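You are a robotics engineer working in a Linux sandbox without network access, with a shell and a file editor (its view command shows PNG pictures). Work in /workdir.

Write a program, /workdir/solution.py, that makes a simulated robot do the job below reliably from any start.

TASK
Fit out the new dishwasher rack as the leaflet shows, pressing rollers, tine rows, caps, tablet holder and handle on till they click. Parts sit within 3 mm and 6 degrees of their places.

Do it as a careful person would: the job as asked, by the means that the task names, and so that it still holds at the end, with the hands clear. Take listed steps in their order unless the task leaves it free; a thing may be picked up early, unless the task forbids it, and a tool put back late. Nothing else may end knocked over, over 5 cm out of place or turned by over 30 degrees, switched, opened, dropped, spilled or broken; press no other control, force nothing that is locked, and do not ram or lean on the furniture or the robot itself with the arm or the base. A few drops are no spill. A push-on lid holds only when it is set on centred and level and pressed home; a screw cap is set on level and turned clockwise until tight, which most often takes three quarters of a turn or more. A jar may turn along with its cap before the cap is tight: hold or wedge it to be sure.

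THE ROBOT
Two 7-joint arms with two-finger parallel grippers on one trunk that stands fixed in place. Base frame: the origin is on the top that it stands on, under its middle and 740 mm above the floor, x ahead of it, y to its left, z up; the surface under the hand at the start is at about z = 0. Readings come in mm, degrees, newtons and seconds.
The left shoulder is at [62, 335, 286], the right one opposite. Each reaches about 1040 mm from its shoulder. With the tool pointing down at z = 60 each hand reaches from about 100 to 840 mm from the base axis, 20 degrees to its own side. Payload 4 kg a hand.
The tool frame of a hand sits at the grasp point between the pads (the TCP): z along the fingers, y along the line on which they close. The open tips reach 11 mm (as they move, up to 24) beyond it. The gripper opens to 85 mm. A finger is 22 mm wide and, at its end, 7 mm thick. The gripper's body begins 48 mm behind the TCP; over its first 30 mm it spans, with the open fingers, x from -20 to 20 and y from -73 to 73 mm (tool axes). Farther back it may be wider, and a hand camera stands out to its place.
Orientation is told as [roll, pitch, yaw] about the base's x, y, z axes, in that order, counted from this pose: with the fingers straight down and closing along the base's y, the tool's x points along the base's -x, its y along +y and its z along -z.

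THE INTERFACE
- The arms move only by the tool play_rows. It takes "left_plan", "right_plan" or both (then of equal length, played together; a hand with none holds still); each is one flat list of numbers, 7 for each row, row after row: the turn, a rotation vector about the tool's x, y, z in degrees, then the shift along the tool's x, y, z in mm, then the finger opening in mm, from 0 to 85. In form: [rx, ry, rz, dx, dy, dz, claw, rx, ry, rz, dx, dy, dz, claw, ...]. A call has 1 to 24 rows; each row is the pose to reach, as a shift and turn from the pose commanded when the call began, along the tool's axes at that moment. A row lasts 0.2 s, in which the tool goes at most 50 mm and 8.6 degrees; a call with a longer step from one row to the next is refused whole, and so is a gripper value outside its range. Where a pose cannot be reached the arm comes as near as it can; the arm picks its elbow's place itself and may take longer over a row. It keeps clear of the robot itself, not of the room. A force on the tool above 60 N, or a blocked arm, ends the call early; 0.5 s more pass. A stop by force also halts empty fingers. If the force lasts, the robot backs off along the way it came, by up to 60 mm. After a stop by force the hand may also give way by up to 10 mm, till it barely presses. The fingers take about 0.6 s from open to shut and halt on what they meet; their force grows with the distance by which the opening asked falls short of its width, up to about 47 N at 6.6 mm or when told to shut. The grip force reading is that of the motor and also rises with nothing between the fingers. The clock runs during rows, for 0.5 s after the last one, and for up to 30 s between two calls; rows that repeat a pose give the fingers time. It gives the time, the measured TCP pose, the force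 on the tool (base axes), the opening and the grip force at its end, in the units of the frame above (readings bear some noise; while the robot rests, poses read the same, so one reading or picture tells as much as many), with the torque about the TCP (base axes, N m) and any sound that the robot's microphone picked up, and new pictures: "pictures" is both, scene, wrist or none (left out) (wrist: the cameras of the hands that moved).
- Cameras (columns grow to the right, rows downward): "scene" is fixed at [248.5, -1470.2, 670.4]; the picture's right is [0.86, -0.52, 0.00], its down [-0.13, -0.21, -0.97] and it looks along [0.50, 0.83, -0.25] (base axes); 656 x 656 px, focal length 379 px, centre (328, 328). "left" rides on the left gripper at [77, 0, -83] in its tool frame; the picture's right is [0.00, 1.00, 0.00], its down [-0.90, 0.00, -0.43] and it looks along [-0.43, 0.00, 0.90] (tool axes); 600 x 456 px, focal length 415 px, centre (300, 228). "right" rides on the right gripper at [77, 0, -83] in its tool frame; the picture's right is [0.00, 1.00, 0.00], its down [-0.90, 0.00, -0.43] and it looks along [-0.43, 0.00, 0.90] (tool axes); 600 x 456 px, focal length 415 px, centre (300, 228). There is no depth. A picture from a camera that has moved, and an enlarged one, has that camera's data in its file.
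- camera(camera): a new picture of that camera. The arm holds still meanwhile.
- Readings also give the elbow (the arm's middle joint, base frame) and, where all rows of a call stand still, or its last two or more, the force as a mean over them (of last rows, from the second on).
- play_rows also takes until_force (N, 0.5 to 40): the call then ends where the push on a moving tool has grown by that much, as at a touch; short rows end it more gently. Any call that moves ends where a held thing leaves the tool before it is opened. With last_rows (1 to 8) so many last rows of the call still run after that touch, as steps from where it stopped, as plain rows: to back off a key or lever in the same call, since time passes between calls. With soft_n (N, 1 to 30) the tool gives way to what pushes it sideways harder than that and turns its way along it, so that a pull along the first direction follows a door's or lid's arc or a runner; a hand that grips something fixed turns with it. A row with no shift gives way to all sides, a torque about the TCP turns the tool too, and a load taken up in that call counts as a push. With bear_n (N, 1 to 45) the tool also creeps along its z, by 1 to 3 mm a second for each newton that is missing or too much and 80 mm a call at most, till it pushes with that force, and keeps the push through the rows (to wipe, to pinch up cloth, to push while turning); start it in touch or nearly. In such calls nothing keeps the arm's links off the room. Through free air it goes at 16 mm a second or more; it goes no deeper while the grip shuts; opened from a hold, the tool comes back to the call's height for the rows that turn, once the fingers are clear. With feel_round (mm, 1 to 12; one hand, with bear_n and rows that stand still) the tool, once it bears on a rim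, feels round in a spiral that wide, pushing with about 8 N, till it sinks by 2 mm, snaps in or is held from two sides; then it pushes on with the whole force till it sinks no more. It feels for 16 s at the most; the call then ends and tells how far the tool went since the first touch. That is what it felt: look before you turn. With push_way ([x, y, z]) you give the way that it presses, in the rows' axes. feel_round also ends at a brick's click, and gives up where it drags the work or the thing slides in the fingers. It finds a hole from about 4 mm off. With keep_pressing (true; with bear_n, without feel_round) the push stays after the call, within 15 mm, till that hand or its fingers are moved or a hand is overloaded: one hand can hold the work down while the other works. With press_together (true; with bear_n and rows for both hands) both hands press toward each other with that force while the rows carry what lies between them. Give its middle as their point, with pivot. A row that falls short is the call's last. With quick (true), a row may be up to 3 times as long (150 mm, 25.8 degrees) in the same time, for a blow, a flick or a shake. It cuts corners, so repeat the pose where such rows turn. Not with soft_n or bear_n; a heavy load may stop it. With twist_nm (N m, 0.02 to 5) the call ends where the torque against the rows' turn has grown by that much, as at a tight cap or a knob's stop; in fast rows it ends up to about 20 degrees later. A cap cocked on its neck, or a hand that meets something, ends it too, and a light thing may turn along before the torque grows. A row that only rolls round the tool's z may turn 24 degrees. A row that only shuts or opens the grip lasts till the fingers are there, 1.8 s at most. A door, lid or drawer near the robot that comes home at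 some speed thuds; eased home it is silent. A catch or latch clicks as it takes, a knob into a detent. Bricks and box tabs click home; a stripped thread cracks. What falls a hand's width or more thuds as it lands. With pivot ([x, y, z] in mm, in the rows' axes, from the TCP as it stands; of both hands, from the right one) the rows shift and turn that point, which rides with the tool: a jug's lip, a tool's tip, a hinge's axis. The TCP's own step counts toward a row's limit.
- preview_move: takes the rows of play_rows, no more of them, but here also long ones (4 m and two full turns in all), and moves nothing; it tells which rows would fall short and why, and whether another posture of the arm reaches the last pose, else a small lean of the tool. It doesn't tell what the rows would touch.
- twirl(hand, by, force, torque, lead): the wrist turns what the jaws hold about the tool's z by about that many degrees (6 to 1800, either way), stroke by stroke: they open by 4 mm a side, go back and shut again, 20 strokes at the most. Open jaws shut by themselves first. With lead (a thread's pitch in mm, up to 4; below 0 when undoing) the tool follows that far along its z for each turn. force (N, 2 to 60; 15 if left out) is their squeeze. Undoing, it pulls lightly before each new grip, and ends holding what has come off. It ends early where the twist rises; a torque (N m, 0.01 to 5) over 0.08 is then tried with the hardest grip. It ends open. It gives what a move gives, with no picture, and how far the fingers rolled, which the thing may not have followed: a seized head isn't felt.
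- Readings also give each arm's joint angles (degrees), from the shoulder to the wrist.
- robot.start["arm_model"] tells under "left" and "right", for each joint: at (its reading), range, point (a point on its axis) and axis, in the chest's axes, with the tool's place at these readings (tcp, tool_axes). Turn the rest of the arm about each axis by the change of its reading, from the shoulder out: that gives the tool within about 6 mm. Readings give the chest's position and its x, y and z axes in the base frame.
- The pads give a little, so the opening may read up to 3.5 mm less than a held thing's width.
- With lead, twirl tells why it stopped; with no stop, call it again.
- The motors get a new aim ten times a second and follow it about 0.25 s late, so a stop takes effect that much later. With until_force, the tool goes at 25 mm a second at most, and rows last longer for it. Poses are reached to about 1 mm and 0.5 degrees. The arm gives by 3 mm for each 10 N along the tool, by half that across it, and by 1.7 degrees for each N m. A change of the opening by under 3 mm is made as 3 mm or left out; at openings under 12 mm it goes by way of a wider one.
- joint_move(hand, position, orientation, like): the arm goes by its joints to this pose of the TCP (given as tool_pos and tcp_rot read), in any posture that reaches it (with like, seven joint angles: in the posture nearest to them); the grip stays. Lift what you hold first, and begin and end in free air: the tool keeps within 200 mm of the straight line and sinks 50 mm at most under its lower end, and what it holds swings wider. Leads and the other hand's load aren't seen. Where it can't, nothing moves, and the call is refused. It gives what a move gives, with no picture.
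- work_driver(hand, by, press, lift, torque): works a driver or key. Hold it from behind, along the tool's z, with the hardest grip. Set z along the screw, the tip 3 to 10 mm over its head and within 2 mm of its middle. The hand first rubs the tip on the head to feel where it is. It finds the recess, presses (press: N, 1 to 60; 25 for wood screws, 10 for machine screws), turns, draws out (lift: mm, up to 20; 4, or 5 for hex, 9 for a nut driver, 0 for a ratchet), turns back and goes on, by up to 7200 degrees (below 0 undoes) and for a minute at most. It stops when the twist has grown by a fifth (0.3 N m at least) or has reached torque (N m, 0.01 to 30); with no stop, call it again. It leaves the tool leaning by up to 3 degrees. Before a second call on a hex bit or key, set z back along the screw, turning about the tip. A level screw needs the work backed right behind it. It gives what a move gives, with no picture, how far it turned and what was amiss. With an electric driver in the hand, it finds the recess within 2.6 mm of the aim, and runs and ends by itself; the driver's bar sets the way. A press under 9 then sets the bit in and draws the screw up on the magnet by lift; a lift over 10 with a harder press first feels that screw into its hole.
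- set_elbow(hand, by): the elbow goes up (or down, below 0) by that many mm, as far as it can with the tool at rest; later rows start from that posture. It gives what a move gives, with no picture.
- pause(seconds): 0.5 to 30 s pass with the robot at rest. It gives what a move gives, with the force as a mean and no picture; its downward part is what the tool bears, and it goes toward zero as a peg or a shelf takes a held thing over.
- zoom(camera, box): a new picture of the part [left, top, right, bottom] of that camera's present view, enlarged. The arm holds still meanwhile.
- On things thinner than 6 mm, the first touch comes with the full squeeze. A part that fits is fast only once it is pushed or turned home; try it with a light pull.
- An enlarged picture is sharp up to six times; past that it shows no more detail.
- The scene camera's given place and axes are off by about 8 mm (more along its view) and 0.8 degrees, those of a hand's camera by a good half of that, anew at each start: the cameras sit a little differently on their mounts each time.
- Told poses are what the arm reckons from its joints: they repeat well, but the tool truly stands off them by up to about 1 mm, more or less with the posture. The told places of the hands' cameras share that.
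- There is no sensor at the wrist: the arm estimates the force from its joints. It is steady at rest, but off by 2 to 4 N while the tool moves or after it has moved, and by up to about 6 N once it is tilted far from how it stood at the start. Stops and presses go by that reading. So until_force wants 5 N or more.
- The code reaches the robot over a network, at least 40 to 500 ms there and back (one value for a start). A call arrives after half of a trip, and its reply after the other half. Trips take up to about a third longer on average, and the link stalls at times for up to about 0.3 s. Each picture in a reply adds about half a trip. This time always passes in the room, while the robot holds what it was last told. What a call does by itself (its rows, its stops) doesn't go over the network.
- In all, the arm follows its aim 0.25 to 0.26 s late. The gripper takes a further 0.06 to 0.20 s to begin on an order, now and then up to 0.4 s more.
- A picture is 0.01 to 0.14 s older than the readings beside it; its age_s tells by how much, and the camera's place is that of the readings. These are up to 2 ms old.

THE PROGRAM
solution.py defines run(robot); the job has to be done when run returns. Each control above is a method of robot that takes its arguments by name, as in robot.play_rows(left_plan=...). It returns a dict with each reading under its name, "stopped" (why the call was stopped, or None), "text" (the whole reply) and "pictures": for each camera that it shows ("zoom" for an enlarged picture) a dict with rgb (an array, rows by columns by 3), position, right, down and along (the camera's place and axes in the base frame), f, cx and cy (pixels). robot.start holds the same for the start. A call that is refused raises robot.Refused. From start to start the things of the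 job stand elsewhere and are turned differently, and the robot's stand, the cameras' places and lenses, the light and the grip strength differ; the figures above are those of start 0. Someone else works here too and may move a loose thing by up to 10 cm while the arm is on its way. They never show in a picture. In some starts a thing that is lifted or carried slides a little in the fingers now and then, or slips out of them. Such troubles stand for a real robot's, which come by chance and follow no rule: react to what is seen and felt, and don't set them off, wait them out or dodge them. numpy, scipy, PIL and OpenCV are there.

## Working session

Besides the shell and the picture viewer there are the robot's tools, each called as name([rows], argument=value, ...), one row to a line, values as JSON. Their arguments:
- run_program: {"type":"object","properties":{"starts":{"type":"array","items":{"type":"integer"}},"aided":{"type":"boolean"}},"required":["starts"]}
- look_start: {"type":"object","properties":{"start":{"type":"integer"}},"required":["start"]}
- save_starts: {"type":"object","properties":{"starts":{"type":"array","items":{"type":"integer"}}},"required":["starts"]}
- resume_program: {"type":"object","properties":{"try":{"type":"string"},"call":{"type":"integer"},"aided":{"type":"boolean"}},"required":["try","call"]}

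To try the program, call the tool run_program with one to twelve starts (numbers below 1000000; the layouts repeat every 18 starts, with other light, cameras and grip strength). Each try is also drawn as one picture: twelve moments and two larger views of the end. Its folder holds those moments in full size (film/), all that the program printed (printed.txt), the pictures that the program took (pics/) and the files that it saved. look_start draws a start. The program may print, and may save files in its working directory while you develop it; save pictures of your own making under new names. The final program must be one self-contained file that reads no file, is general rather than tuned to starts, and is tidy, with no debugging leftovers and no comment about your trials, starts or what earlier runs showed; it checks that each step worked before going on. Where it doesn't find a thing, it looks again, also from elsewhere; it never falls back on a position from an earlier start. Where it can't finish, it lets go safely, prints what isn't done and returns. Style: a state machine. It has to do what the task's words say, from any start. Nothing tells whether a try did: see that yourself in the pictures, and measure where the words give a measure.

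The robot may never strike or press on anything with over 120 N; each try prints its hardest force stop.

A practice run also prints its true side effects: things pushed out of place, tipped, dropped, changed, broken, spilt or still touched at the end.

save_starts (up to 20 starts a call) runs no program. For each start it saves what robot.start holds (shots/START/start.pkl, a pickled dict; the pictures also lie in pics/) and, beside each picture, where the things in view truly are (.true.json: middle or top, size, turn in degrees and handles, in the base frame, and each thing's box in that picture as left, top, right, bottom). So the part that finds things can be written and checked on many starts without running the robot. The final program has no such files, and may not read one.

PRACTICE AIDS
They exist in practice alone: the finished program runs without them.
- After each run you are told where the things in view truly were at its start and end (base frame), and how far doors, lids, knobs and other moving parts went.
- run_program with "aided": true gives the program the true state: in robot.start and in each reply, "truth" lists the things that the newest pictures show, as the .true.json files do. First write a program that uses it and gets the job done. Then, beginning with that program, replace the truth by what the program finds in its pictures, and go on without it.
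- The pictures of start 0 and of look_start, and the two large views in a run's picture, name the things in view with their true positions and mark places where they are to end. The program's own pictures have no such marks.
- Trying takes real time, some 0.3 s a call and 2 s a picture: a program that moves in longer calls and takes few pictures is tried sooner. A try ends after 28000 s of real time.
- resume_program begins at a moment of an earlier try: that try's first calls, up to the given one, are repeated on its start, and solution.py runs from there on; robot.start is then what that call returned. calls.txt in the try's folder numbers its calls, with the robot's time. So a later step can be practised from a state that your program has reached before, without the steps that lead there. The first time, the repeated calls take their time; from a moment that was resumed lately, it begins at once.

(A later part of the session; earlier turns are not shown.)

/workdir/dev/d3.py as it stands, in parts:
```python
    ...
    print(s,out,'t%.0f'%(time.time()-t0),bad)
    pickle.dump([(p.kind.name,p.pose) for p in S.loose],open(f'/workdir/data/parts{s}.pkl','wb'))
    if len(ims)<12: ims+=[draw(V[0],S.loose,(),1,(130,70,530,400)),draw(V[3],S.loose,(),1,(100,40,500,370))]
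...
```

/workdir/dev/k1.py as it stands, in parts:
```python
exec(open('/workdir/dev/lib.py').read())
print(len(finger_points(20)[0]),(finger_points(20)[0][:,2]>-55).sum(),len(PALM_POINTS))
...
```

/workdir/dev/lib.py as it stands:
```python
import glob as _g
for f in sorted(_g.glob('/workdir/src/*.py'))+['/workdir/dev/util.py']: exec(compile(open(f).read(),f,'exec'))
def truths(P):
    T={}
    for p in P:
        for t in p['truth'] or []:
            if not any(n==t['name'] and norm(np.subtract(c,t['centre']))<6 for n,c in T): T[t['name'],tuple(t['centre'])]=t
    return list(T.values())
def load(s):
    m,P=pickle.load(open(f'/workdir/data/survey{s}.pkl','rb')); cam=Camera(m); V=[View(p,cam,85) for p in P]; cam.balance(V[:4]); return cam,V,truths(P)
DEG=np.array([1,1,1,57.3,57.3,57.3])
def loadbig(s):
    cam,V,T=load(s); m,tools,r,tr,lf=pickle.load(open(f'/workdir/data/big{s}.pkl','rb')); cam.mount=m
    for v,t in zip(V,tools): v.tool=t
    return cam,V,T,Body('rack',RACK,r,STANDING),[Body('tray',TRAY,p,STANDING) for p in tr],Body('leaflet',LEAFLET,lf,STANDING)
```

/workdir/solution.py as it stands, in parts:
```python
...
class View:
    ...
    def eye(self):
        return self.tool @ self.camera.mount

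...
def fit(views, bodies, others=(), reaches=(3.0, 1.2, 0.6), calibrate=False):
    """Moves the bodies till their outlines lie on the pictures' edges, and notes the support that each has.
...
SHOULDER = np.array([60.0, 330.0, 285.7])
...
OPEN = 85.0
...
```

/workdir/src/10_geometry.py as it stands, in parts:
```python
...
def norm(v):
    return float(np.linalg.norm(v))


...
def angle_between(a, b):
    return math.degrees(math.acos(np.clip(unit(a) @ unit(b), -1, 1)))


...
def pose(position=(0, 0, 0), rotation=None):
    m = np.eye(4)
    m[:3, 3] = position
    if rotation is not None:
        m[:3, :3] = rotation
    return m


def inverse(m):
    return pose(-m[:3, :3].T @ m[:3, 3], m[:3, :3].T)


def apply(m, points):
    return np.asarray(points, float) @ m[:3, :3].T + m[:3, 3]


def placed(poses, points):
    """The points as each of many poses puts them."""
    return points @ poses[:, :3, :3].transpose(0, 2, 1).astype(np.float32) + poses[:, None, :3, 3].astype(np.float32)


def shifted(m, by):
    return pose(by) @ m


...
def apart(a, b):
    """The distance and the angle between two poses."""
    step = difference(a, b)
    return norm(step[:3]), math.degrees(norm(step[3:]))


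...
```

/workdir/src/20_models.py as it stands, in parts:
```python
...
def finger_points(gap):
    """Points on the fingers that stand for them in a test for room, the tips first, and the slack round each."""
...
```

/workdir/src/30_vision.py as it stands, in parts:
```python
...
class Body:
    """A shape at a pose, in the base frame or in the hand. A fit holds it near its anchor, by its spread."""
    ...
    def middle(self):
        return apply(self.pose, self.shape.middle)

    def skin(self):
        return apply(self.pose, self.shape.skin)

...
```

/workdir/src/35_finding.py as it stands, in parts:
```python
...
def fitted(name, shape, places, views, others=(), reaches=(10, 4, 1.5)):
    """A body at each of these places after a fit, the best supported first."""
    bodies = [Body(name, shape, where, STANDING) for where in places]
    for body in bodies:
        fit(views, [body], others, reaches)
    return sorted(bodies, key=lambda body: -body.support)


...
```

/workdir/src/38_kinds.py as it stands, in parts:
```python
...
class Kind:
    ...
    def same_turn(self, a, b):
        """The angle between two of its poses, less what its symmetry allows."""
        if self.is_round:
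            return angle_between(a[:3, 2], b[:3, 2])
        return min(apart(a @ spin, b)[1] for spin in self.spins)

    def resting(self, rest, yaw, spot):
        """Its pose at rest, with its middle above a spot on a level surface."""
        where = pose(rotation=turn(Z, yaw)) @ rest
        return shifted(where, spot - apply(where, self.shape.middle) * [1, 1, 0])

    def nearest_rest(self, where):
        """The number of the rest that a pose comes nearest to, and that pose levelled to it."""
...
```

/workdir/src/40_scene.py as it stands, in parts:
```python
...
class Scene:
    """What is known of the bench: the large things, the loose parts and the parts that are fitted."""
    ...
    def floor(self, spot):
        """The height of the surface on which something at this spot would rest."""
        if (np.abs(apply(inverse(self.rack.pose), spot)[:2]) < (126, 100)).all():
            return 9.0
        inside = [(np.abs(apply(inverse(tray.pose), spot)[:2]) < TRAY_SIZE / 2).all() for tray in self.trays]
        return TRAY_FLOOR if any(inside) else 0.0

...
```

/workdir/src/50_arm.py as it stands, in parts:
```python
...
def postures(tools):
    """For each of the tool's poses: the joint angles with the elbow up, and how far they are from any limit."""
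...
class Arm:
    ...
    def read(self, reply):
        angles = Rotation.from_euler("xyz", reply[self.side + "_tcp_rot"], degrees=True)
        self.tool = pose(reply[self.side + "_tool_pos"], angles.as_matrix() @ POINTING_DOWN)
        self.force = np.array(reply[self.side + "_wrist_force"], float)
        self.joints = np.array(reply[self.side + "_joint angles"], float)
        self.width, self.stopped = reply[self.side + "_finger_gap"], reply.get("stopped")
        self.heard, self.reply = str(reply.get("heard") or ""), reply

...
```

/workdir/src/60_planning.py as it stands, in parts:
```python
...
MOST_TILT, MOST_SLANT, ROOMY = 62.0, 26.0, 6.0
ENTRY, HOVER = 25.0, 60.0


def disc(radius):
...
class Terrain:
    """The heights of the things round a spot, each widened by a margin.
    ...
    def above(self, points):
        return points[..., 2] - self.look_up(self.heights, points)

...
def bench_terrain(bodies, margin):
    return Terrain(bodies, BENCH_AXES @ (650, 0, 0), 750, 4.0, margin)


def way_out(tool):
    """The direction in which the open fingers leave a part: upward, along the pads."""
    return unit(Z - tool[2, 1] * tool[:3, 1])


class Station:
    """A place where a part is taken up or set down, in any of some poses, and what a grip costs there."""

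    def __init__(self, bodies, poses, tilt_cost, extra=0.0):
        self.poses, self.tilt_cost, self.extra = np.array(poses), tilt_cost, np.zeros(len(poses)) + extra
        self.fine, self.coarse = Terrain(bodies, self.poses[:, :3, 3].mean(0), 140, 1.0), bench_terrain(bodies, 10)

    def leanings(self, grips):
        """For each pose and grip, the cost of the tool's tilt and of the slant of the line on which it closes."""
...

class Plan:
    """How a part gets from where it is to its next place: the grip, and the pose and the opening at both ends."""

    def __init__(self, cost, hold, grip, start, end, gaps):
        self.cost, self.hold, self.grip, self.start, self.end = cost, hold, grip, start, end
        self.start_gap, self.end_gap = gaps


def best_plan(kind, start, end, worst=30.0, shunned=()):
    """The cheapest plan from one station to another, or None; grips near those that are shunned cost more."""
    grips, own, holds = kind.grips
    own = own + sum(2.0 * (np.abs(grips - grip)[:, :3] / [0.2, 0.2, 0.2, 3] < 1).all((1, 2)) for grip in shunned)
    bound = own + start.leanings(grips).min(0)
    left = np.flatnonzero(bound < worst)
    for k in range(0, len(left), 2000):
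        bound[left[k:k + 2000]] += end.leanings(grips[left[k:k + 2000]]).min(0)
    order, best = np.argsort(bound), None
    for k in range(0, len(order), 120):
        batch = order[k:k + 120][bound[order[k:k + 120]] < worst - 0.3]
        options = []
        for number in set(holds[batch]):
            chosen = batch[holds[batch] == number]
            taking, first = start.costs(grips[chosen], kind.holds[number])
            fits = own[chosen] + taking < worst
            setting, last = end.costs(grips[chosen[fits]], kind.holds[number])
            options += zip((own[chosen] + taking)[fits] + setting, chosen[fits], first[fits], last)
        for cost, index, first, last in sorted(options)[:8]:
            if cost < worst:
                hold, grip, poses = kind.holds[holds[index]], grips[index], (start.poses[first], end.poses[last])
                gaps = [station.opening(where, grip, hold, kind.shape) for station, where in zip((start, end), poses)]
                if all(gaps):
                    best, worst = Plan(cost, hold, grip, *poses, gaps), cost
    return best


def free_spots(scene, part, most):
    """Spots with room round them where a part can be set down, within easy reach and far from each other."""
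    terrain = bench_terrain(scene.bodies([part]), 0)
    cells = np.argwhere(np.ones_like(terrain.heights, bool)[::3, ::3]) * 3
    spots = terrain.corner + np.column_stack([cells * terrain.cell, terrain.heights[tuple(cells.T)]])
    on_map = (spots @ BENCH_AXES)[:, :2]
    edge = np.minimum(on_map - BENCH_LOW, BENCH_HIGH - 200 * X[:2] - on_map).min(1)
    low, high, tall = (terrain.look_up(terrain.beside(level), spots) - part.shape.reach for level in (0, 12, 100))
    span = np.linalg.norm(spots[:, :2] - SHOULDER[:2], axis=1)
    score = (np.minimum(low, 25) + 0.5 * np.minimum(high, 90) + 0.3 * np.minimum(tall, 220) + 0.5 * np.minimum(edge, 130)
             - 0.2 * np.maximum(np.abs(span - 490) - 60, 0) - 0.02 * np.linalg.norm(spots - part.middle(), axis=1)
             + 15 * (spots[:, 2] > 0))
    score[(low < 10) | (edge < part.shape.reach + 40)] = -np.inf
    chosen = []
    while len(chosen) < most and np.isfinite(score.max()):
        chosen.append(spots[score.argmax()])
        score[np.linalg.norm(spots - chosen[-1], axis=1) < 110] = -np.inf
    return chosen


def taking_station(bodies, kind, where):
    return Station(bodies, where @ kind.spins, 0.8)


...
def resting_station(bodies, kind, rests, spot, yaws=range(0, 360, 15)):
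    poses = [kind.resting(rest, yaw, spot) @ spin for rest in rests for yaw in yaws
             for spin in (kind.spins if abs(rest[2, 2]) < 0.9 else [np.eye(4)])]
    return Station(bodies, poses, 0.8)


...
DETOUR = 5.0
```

```bash
cd /workdir && python3 - <<'E'
s=open('src/60_planning.py').read()
a=s.index('def taking_station')
s=s[:a]+'''def resting_station(site, kind, rest, spot, yaws, extras=0.0):
    """A station with a part at rest on a spot at any of the yaws, each of which may cost something extra."""
    spins = kind.spins if abs(rest[2, 2]) < 0.9 else [np.eye(4)]
    poses = [kind.resting(rest, yaw, spot) @ spin for yaw in yaws for spin in spins]
    return Station(site, poses, extra=np.repeat(np.zeros(len(yaws)) + extras, len(spins)))


def plan_rest(kind, start, home, site, spot, number, worst, shunned):
    """A plan to set a part down in one of its rests, turned so that it can be taken on from there."""
    rest, yaws = kind.rests[number], range(0, 360, 45 if number else 15)
    plan = best_plan(kind, start, resting_station(site, kind, rest, spot, yaws), worst, shunned)
    if not plan or number == 0:
        return plan
    onward = [home, resting_station(site, kind, kind.rests[number - 1], spot, range(0, 360, 30), DETOUR)]
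    extras = []
    for yaw in yaws:
        stop = resting_station(site, kind, rest, spot, [yaw])
        plans = [best_plan(kind, stop, station, 15.0) for station in onward]
        extras.append(min([p.cost for p in plans if p], default=np.inf))
    return best_plan(kind, start, resting_station(site, kind, rest, spot, yaws, extras), worst, shunned)


def plan_move(scene, part, seat, shunned=(), ignored=()):
    """The next move of a part: to its seat if that is easy, else to a free spot from where it will be easier."""
    kind, bodies = part.kind, scene.bodies([part, *ignored])
    start = Station(Site(bodies, part.middle()), part.pose @ kind.spins)
    home = Station(Site(bodies, seat[:3, 3]), seat @ kind.spins, tilt_cost=1.5)
    best = best_plan(kind, start, home, WORST, shunned)
    if best:
        best.is_seating = True
    sites = [(spot, Site(bodies, spot)) for spot in free_spots(scene, part, 3)]
    for number in range(kind.nearest_rest(part.pose)[0] + 1):
        for spot, site in sites:
            budget = (best.cost if best else WORST) - DETOUR
            plan = budget > 2 and plan_rest(kind, start, home, site, spot, number, budget, shunned)
            if plan:
                best, plan.cost = plan, plan.cost + DETOUR
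    return best
'''
a=s.index('class Station:'); b=s.index('class Plan:')
s=s[:a]+'''class Site:
    """The surroundings of a spot, and the room that the hand has there."""

    def __init__(self, bodies, spot):
        self.fine, self.coarse = Terrain(bodies, spot, 140, 1.0), bench_terrain(bodies, 10)

    def finger_room(self, tools, gap, count=None):
        points, slack = finger_points(gap)
        return (self.fine.room(placed(tools, points[:count])) - slack[:count]).min(1)

    def tightness(self, tools, hold):
        """The cost of what the arm and the hand lack in room at these poses; infinite where they don't fit."""
        tips = finger_points(round(hold.width - 2))[0][:40]
        tests = [
            (lambda t: self.fine.above(placed(t, tips)).min(1), 1.0, 2.5, 1.0),
            (lambda t: np.minimum(postures(t)[1], postures(pose(HOVER * Z) @ t)[1]), 3.0, 20.0, 0.08),
            (lambda t: self.finger_room(t, hold.gap, 120), 0.9, 0.9, 0.0),
            (lambda t: self.coarse.above(placed(t, PALM_POINTS)).min(1), 4.0, 14.0, 0.12),
            (lambda t: self.finger_room(t, hold.gap), 0.9, 4.5, 0.8)]
        cost, left = np.zeros(len(tools)), np.arange(len(tools))
        for measure, least, ample, weight in tests:
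            if len(left):
                found = np.concatenate([measure(tools[left[k:k + 500]]) for k in range(0, len(left), 500)])
                cost[left] += np.where(found < least, np.inf, weight * np.maximum(ample - found, 0))
                left = left[found >= least]
        return cost

    def opening(self, where, grip, hold, shape):
        """The opening that leaves the fingers most play on their way in and out, or None if none is free."""
        tool = where @ grip
        offsets = [k * way_out(tool) for k in (0, 3, 6, 10, 15, 20, ENTRY)]
        tools = np.array([shifted(tool, by) for by in offsets + [offsets[-1] + k * Z for k in (10, 20, 30)]])
        options = []
        for gap in {min(hold.gap + extra, int(OPEN)) for extra in range(0, 13, 2)}:
            own = shape.room(placed(inverse(where) @ tools, finger_points(gap)[0]), ROOMY).min()
            options.append((min(own + 0.6, self.finger_room(tools, gap).min()), -gap))
        room, gap = max(options)
        return -gap if room > 0.45 else None


class Station:
    """The poses at a site in any of which a part may be taken up or set down, and what a grip costs there."""

    def __init__(self, site, poses, tilt_cost=0.8, extra=0.0):
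        self.site, self.poses, self.tilt_cost = site, np.array(poses), tilt_cost
        self.extra = (np.zeros(len(poses)) + extra).astype(np.float32)

    def leanings(self, grips):
        """For each pose and grip, the cost of the tool's tilt and of the slant of the line on which it closes."""
        up = self.poses[:, 2, :3].astype(np.float32)
        tilt = np.degrees(np.arccos(np.clip(-up @ grips[:, :3, 2].T.astype(np.float32), -1, 1)))
        slant = np.degrees(np.arcsin(np.clip(np.abs(up @ grips[:, :3, 1].T.astype(np.float32)), 0, 1)))
        cost = self.tilt_cost * (tilt / 45) ** 2 + 0.12 * slant + self.extra[:, None]
        return np.where((tilt < MOST_TILT) & (slant < MOST_SLANT), cost, np.inf)

    def costs(self, grips, hold, budget):
        """For each grip of a hold, its least cost here within its budget, and the number of the pose that has it."""
        cost = self.leanings(grips)
        cost[cost > budget] = np.inf
        i, j = np.nonzero(np.isfinite(cost))
        cost[i, j] += self.site.tightness(self.poses[i] @ grips[j], hold)
        return cost.min(0), cost.argmin(0)


'''+s[b:]
a=s.index('def best_plan'); b=s.index('def free_spots')
s=s[:a]+'''def best_plan(kind, start, end, worst, shunned=()):
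    """The cheapest plan from one station to another, or None; grips near those that are shunned cost more."""
    grips, own, holds = kind.grips
    own = own + sum(2.0 * (np.abs(grips - grip)[:, :3] < [0.2, 0.2, 0.2, 3]).all((1, 2)) for grip in shunned)
    least = np.zeros((2, len(grips)))
    for k in range(0, len(grips), 2000):
        least[:, k:k + 2000] = [station.leanings(grips[k:k + 2000]).min(0) for station in (start, end)]
    bound = own + least.sum(0)
    order, best = np.argsort(bound), None
    for k in range(0, np.isfinite(bound).sum(), 120):
        batch = order[k:k + 120][bound[order[k:k + 120]] < worst - 0.3]
        options = []
        for number in set(holds[batch]):
            chosen = batch[holds[batch] == number]
            taking, first = start.costs(grips[chosen], kind.holds[number], worst - own[chosen] - least[1, chosen])
            setting, last = end.costs(grips[chosen], kind.holds[number], worst - own[chosen] - taking)
            options += zip(own[chosen] + taking + setting, chosen, first, last)
        for cost, index, first, last in sorted(options)[:8]:
            if cost < worst:
                hold, grip, poses = kind.holds[holds[index]], grips[index], (start.poses[first], end.poses[last])
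                gaps = [station.site.opening(where, grip, hold, kind.shape) for station, where in zip((start, end), poses)]
                if all(gaps):
                    best, worst = Plan(cost, hold, grip, *poses, gaps), cost
    return best


'''+s[b:]
s=s.replace('''        self.start_gap, self.end_gap = gaps
''','''        (self.start_gap, self.end_gap), self.is_seating = gaps, False
''')
s=s.replace('ENTRY, HOVER = 25.0, 60.0\n','ENTRY, HOVER = 25.0, 60.0\nDETOUR, WORST = 5.0, 35.0\n')
open('src/60_planning.py','w').write(s)
E
cat > dev/p1.py <<'E'
exec(open('/workdir/dev/lib.py').read())
KINDS={k.name:k for k in LEAFLET_ORDER}
def desc(kind,p):
    if not p: return 'NONE'
    a,b=p.start@p.grip,p.end@p.grip
    f=lambda t:'%d%s/%d'%(angle_between(t[:3,2],-Z),'u' if t[2,0]>0 else 'd',abs(np.degrees(np.arcsin(t[2,1]))))
    return '%s%.1f h%d %s>%s g%d,%d'%('S' if p.is_seating else 'r%d:'%kind.nearest_rest(p.end)[0],p.cost,kind.holds.index(p.hold),f(a),f(b),p.start_gap,p.end_gap)
for s in map(int,sys.argv[1:]):
    cam,V,T,rack,trays,leaf=loadbig(s); S=Scene(rack,trays,leaf)
    for n,p in pickle.load(open(f'/workdir/data/parts{s}.pkl','rb')):
        k=KINDS[n]; b=Body(k,k.shape,p,LOOSE)
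        r,lev=k.nearest_rest(p)
        if k is CUP: lev=pose(b.middle()-k.shape.middle)
        if apart(lev,p)[1]<9 or k in (CAP,CUP,HANDLE) or k.same_turn(lev,p)<9:
            b.pose=shifted(lev,Z*(S.floor(b.middle())-apply(lev,k.shape.skin)[:,2].min()))
        S.loose.append(b)
    print('start',s)
    for k in LEAFLET_ORDER:
        out=[]; t0=time.time()
        for seat in k.seats:
            P=sorted([b for b in S.loose if b.kind is k],key=lambda b:(k.nearest_rest(b.pose)[0],norm(b.middle()-SHOULDER)))
            if not P: continue
            part=P[0]; txt=''
            for i in range(4):
                p=plan_move(S,part,rack.pose@seat); txt+=desc(k,p)+' '
                if not p or p.is_seating: break
                part.pose=p.end
            part.pose=rack.pose@seat; S.loose.remove(part); S.fitted.append(part); out.append(txt)
        print('  ',k.name[-7:],'%.0fs'%(time.time()-t0),'| '.join(out))
E
time python3 dev/p1.py 0 12
```

```text
start 0
   er clip 7s S0.3 h1 15d/0>14d/0 g76,76 | S5.3 h2 15d/0>15d/0 g33,33 | S3.4 h1 22u/0>22u/0 g76,80 | r1:20.4 h3 44d/0>45d/0 g30,34 r0:10.3 h1 30d/0>59u/0 g76,76 S0.3 h1 14d/0>15d/0 g76,76 
   ine row 7s S0.0 h0 0u/0>0u/0 g20,20 | S0.0 h0 0u/0>0u/0 g20,20 | S0.0 h0 0d/0>0d/0 g20,20 | r1:9.8 h3 0d/0>0d/0 g44,44 S4.6 h2 60u/0>29d/0 g60,60 
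   ong cap 15s r1:15.1 h1 22d/0>7u/0 g23,27 S4.9 h0 53u/14>37d/0 g22,22 | r1:10.5 h0 0d/0>0d/0 g22,22 S4.9 h0 53u/14>37d/0 g22,22 | r1:13.6 h1 14d/0>0d/0 g35,27 S4.9 h0 53u/14>37d/0 g22,22 | r1:12.4 h1 0u/0>0u/0 g25,27 S4.9 h0 53u/14>37d/0 g22,22 | S5.5 h0 44u/0>44d/0 g22,22 | S4.8 h0 59u/0>30d/0 g22,22 
    holder 1s S0.6 h0 14u/0>14u/0 g46,44 
    holder 3s r1:10.0 h0 43u/2>45d/0 g72,72 S2.1 h0 59d/0>30u/0 g64,64 
   divider 3s S0.1 h3 7u/0>7u/0 g24,24 
   handle 3s r1:17.0 h2 37d/0>37d/0 g24,28 S6.8 h1 59u/0>29d/0 g85,85 
start 12
   er clip 1s S0.3 h1 14d/0>14d/0 g76,76 | S0.3 h1 14d/0>14d/0 g76,76 | S0.6 h1 22d/0>22d/0 g76,76 | r0:6.5 h0 37u/0>37u/0 g33,25 S0.3 h1 14u/0>15u/0 g76,76 
   ine row 2s S0.0 h0 0u/0>0u/0 g20,20 | S0.0 h0 0d/0>0u/0 g20,20 | NONE | r0:8.8 h2 37d/0>52u/0 g62,62 S2.2 h1 0d/0>0u/0 g30,30 
   ong cap 13s S5.3 h0 45d/0>45u/0 g22,22 | r1:11.2 h0 7d/0>7d/0 g20,22 S4.9 h0 53u/14>37d/0 g22,22 | r1:13.2 h0 16d/15>7d/0 g22,22 S4.9 h0 53u/14>37d/0 g22,22 | S5.8 h0 46u/14>45d/0 g22,22 | S6.4 h0 44d/0>44u/0 g22,20 | r1:13.5 h1 30u/0>0u/0 g27,27 S4.9 h0 53u/14>37d/0 g22,22 
    holder 0s S0.6 h0 14u/0>15u/0 g46,44 
    holder 0s S0.0 h0 0u/0>0u/0 g64,64 
   divider 0s S0.1 h3 7u/0>7u/0 g24,24 
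   handle 1s S10.2 h1 37d/0>52u/0 g85,85 
real	0m57.393s
user	1m3.908s
sys	0m2.243s
```

```bash
cd /workdir && cat > dev/why.py <<'E'
def why(kind,station,top=None):
    G,own,H=kind.grips
    c=station.leanings(G); i,j=np.nonzero(np.isfinite(c))
    for h in set(H[j]):
        hold=kind.holds[h]; m=H[j]==h; t=station.poses[i[m]]@G[j[m]]
        if len(t)>3000: t=t[np.random.default_rng(0).choice(len(t),3000,False)]
        s=station.site; tips=finger_points(round(hold.width-2))[0][:40]
        r=[s.fine.above(placed(t,tips)).min(1)>=1,np.minimum(postures(t)[1],postures(pose(HOVER*Z)@t)[1])>=3,s.coarse.above(placed(t,PALM_POINTS)).min(1)>=4,s.finger_room(t,hold.gap)>=.9]
        ok=np.all(r,0); tl=np.degrees(np.arccos(-t[:,2,2]))*np.sign(t[:,2,0])
        print('   hold',h,len(t),'floor/ik/palm/fing',[int(x.sum()) for x in r],'cum',[int(np.all(r[:k+1],0).sum()) for k in range(4)],sorted(set(tl[ok].round().astype(int).tolist())))
E
cat > /tmp/t.py <<'E'
exec(open('/workdir/dev/lib.py').read());exec(open('/workdir/dev/why.py').read())
KINDS={k.name:k for k in LEAFLET_ORDER}
s=12
cam,V,T,rack,trays,leaf=loadbig(s); S=Scene(rack,trays,leaf)
for n,p in pickle.load(open(f'/workdir/data/parts{s}.pkl','rb')):
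    k=KINDS[n]; S.loose.append(Body(k,k.shape,p,LOOSE))
for b in S.loose:
    if b.kind is ROW:
        print(b.middle(),b.pose[:3,2],b.skin()[:,2].min())
        if b.pose[2,2]<.5: why(ROW,Station(Site(S.bodies([b]),b.middle()),b.pose@ROW.spins))
E
python3 /tmp/t.py
```

```text
[422.14 690.99  41.48] [-0.   -0.18  0.98] 5.536018062382581
[318.69  58.12  12.96] [-0.59  0.8  -0.04] 4.917015269169177
   hold 1 788 floor/ik/palm/fing [776, 220, 732, 788] cum [776, 218, 200, 200] [-28, -20, -13, -5, 2, 10, 17]
   hold 2 1476 floor/ik/palm/fing [872, 426, 1252, 1416] cum [872, 264, 208, 208] [-20, -13, -5, 2, 10, 17]
   hold 3 3000 floor/ik/palm/fing [1337, 2485, 2305, 417] cum [1337, 1115, 976, 277] [-23, -15, -8, -2, 2, 8, 15, 23]
[391.89 -19.92  30.12] [-0.06  0.06  1.  ] 2.913238320825213
[353.14  16.11  29.91] [-0.01  0.03  1.  ] 3.06394290305385
[118.97 173.49   8.83] [ 0.64 -0.77  0.01] -0.03350059618982648
   hold 1 844 floor/ik/palm/fing [844, 202, 634, 844] cum [844, 202, 144, 144] [-52, -44, -37, -29, -22]
   hold 2 1572 floor/ik/palm/fing [978, 360, 1094, 1568] cum [978, 222, 142, 142] [-44, -37, -29, -22]
   hold 3 3000 floor/ik/palm/fing [1279, 50, 2035, 3000] cum [1279, 30, 0, 0] []
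```

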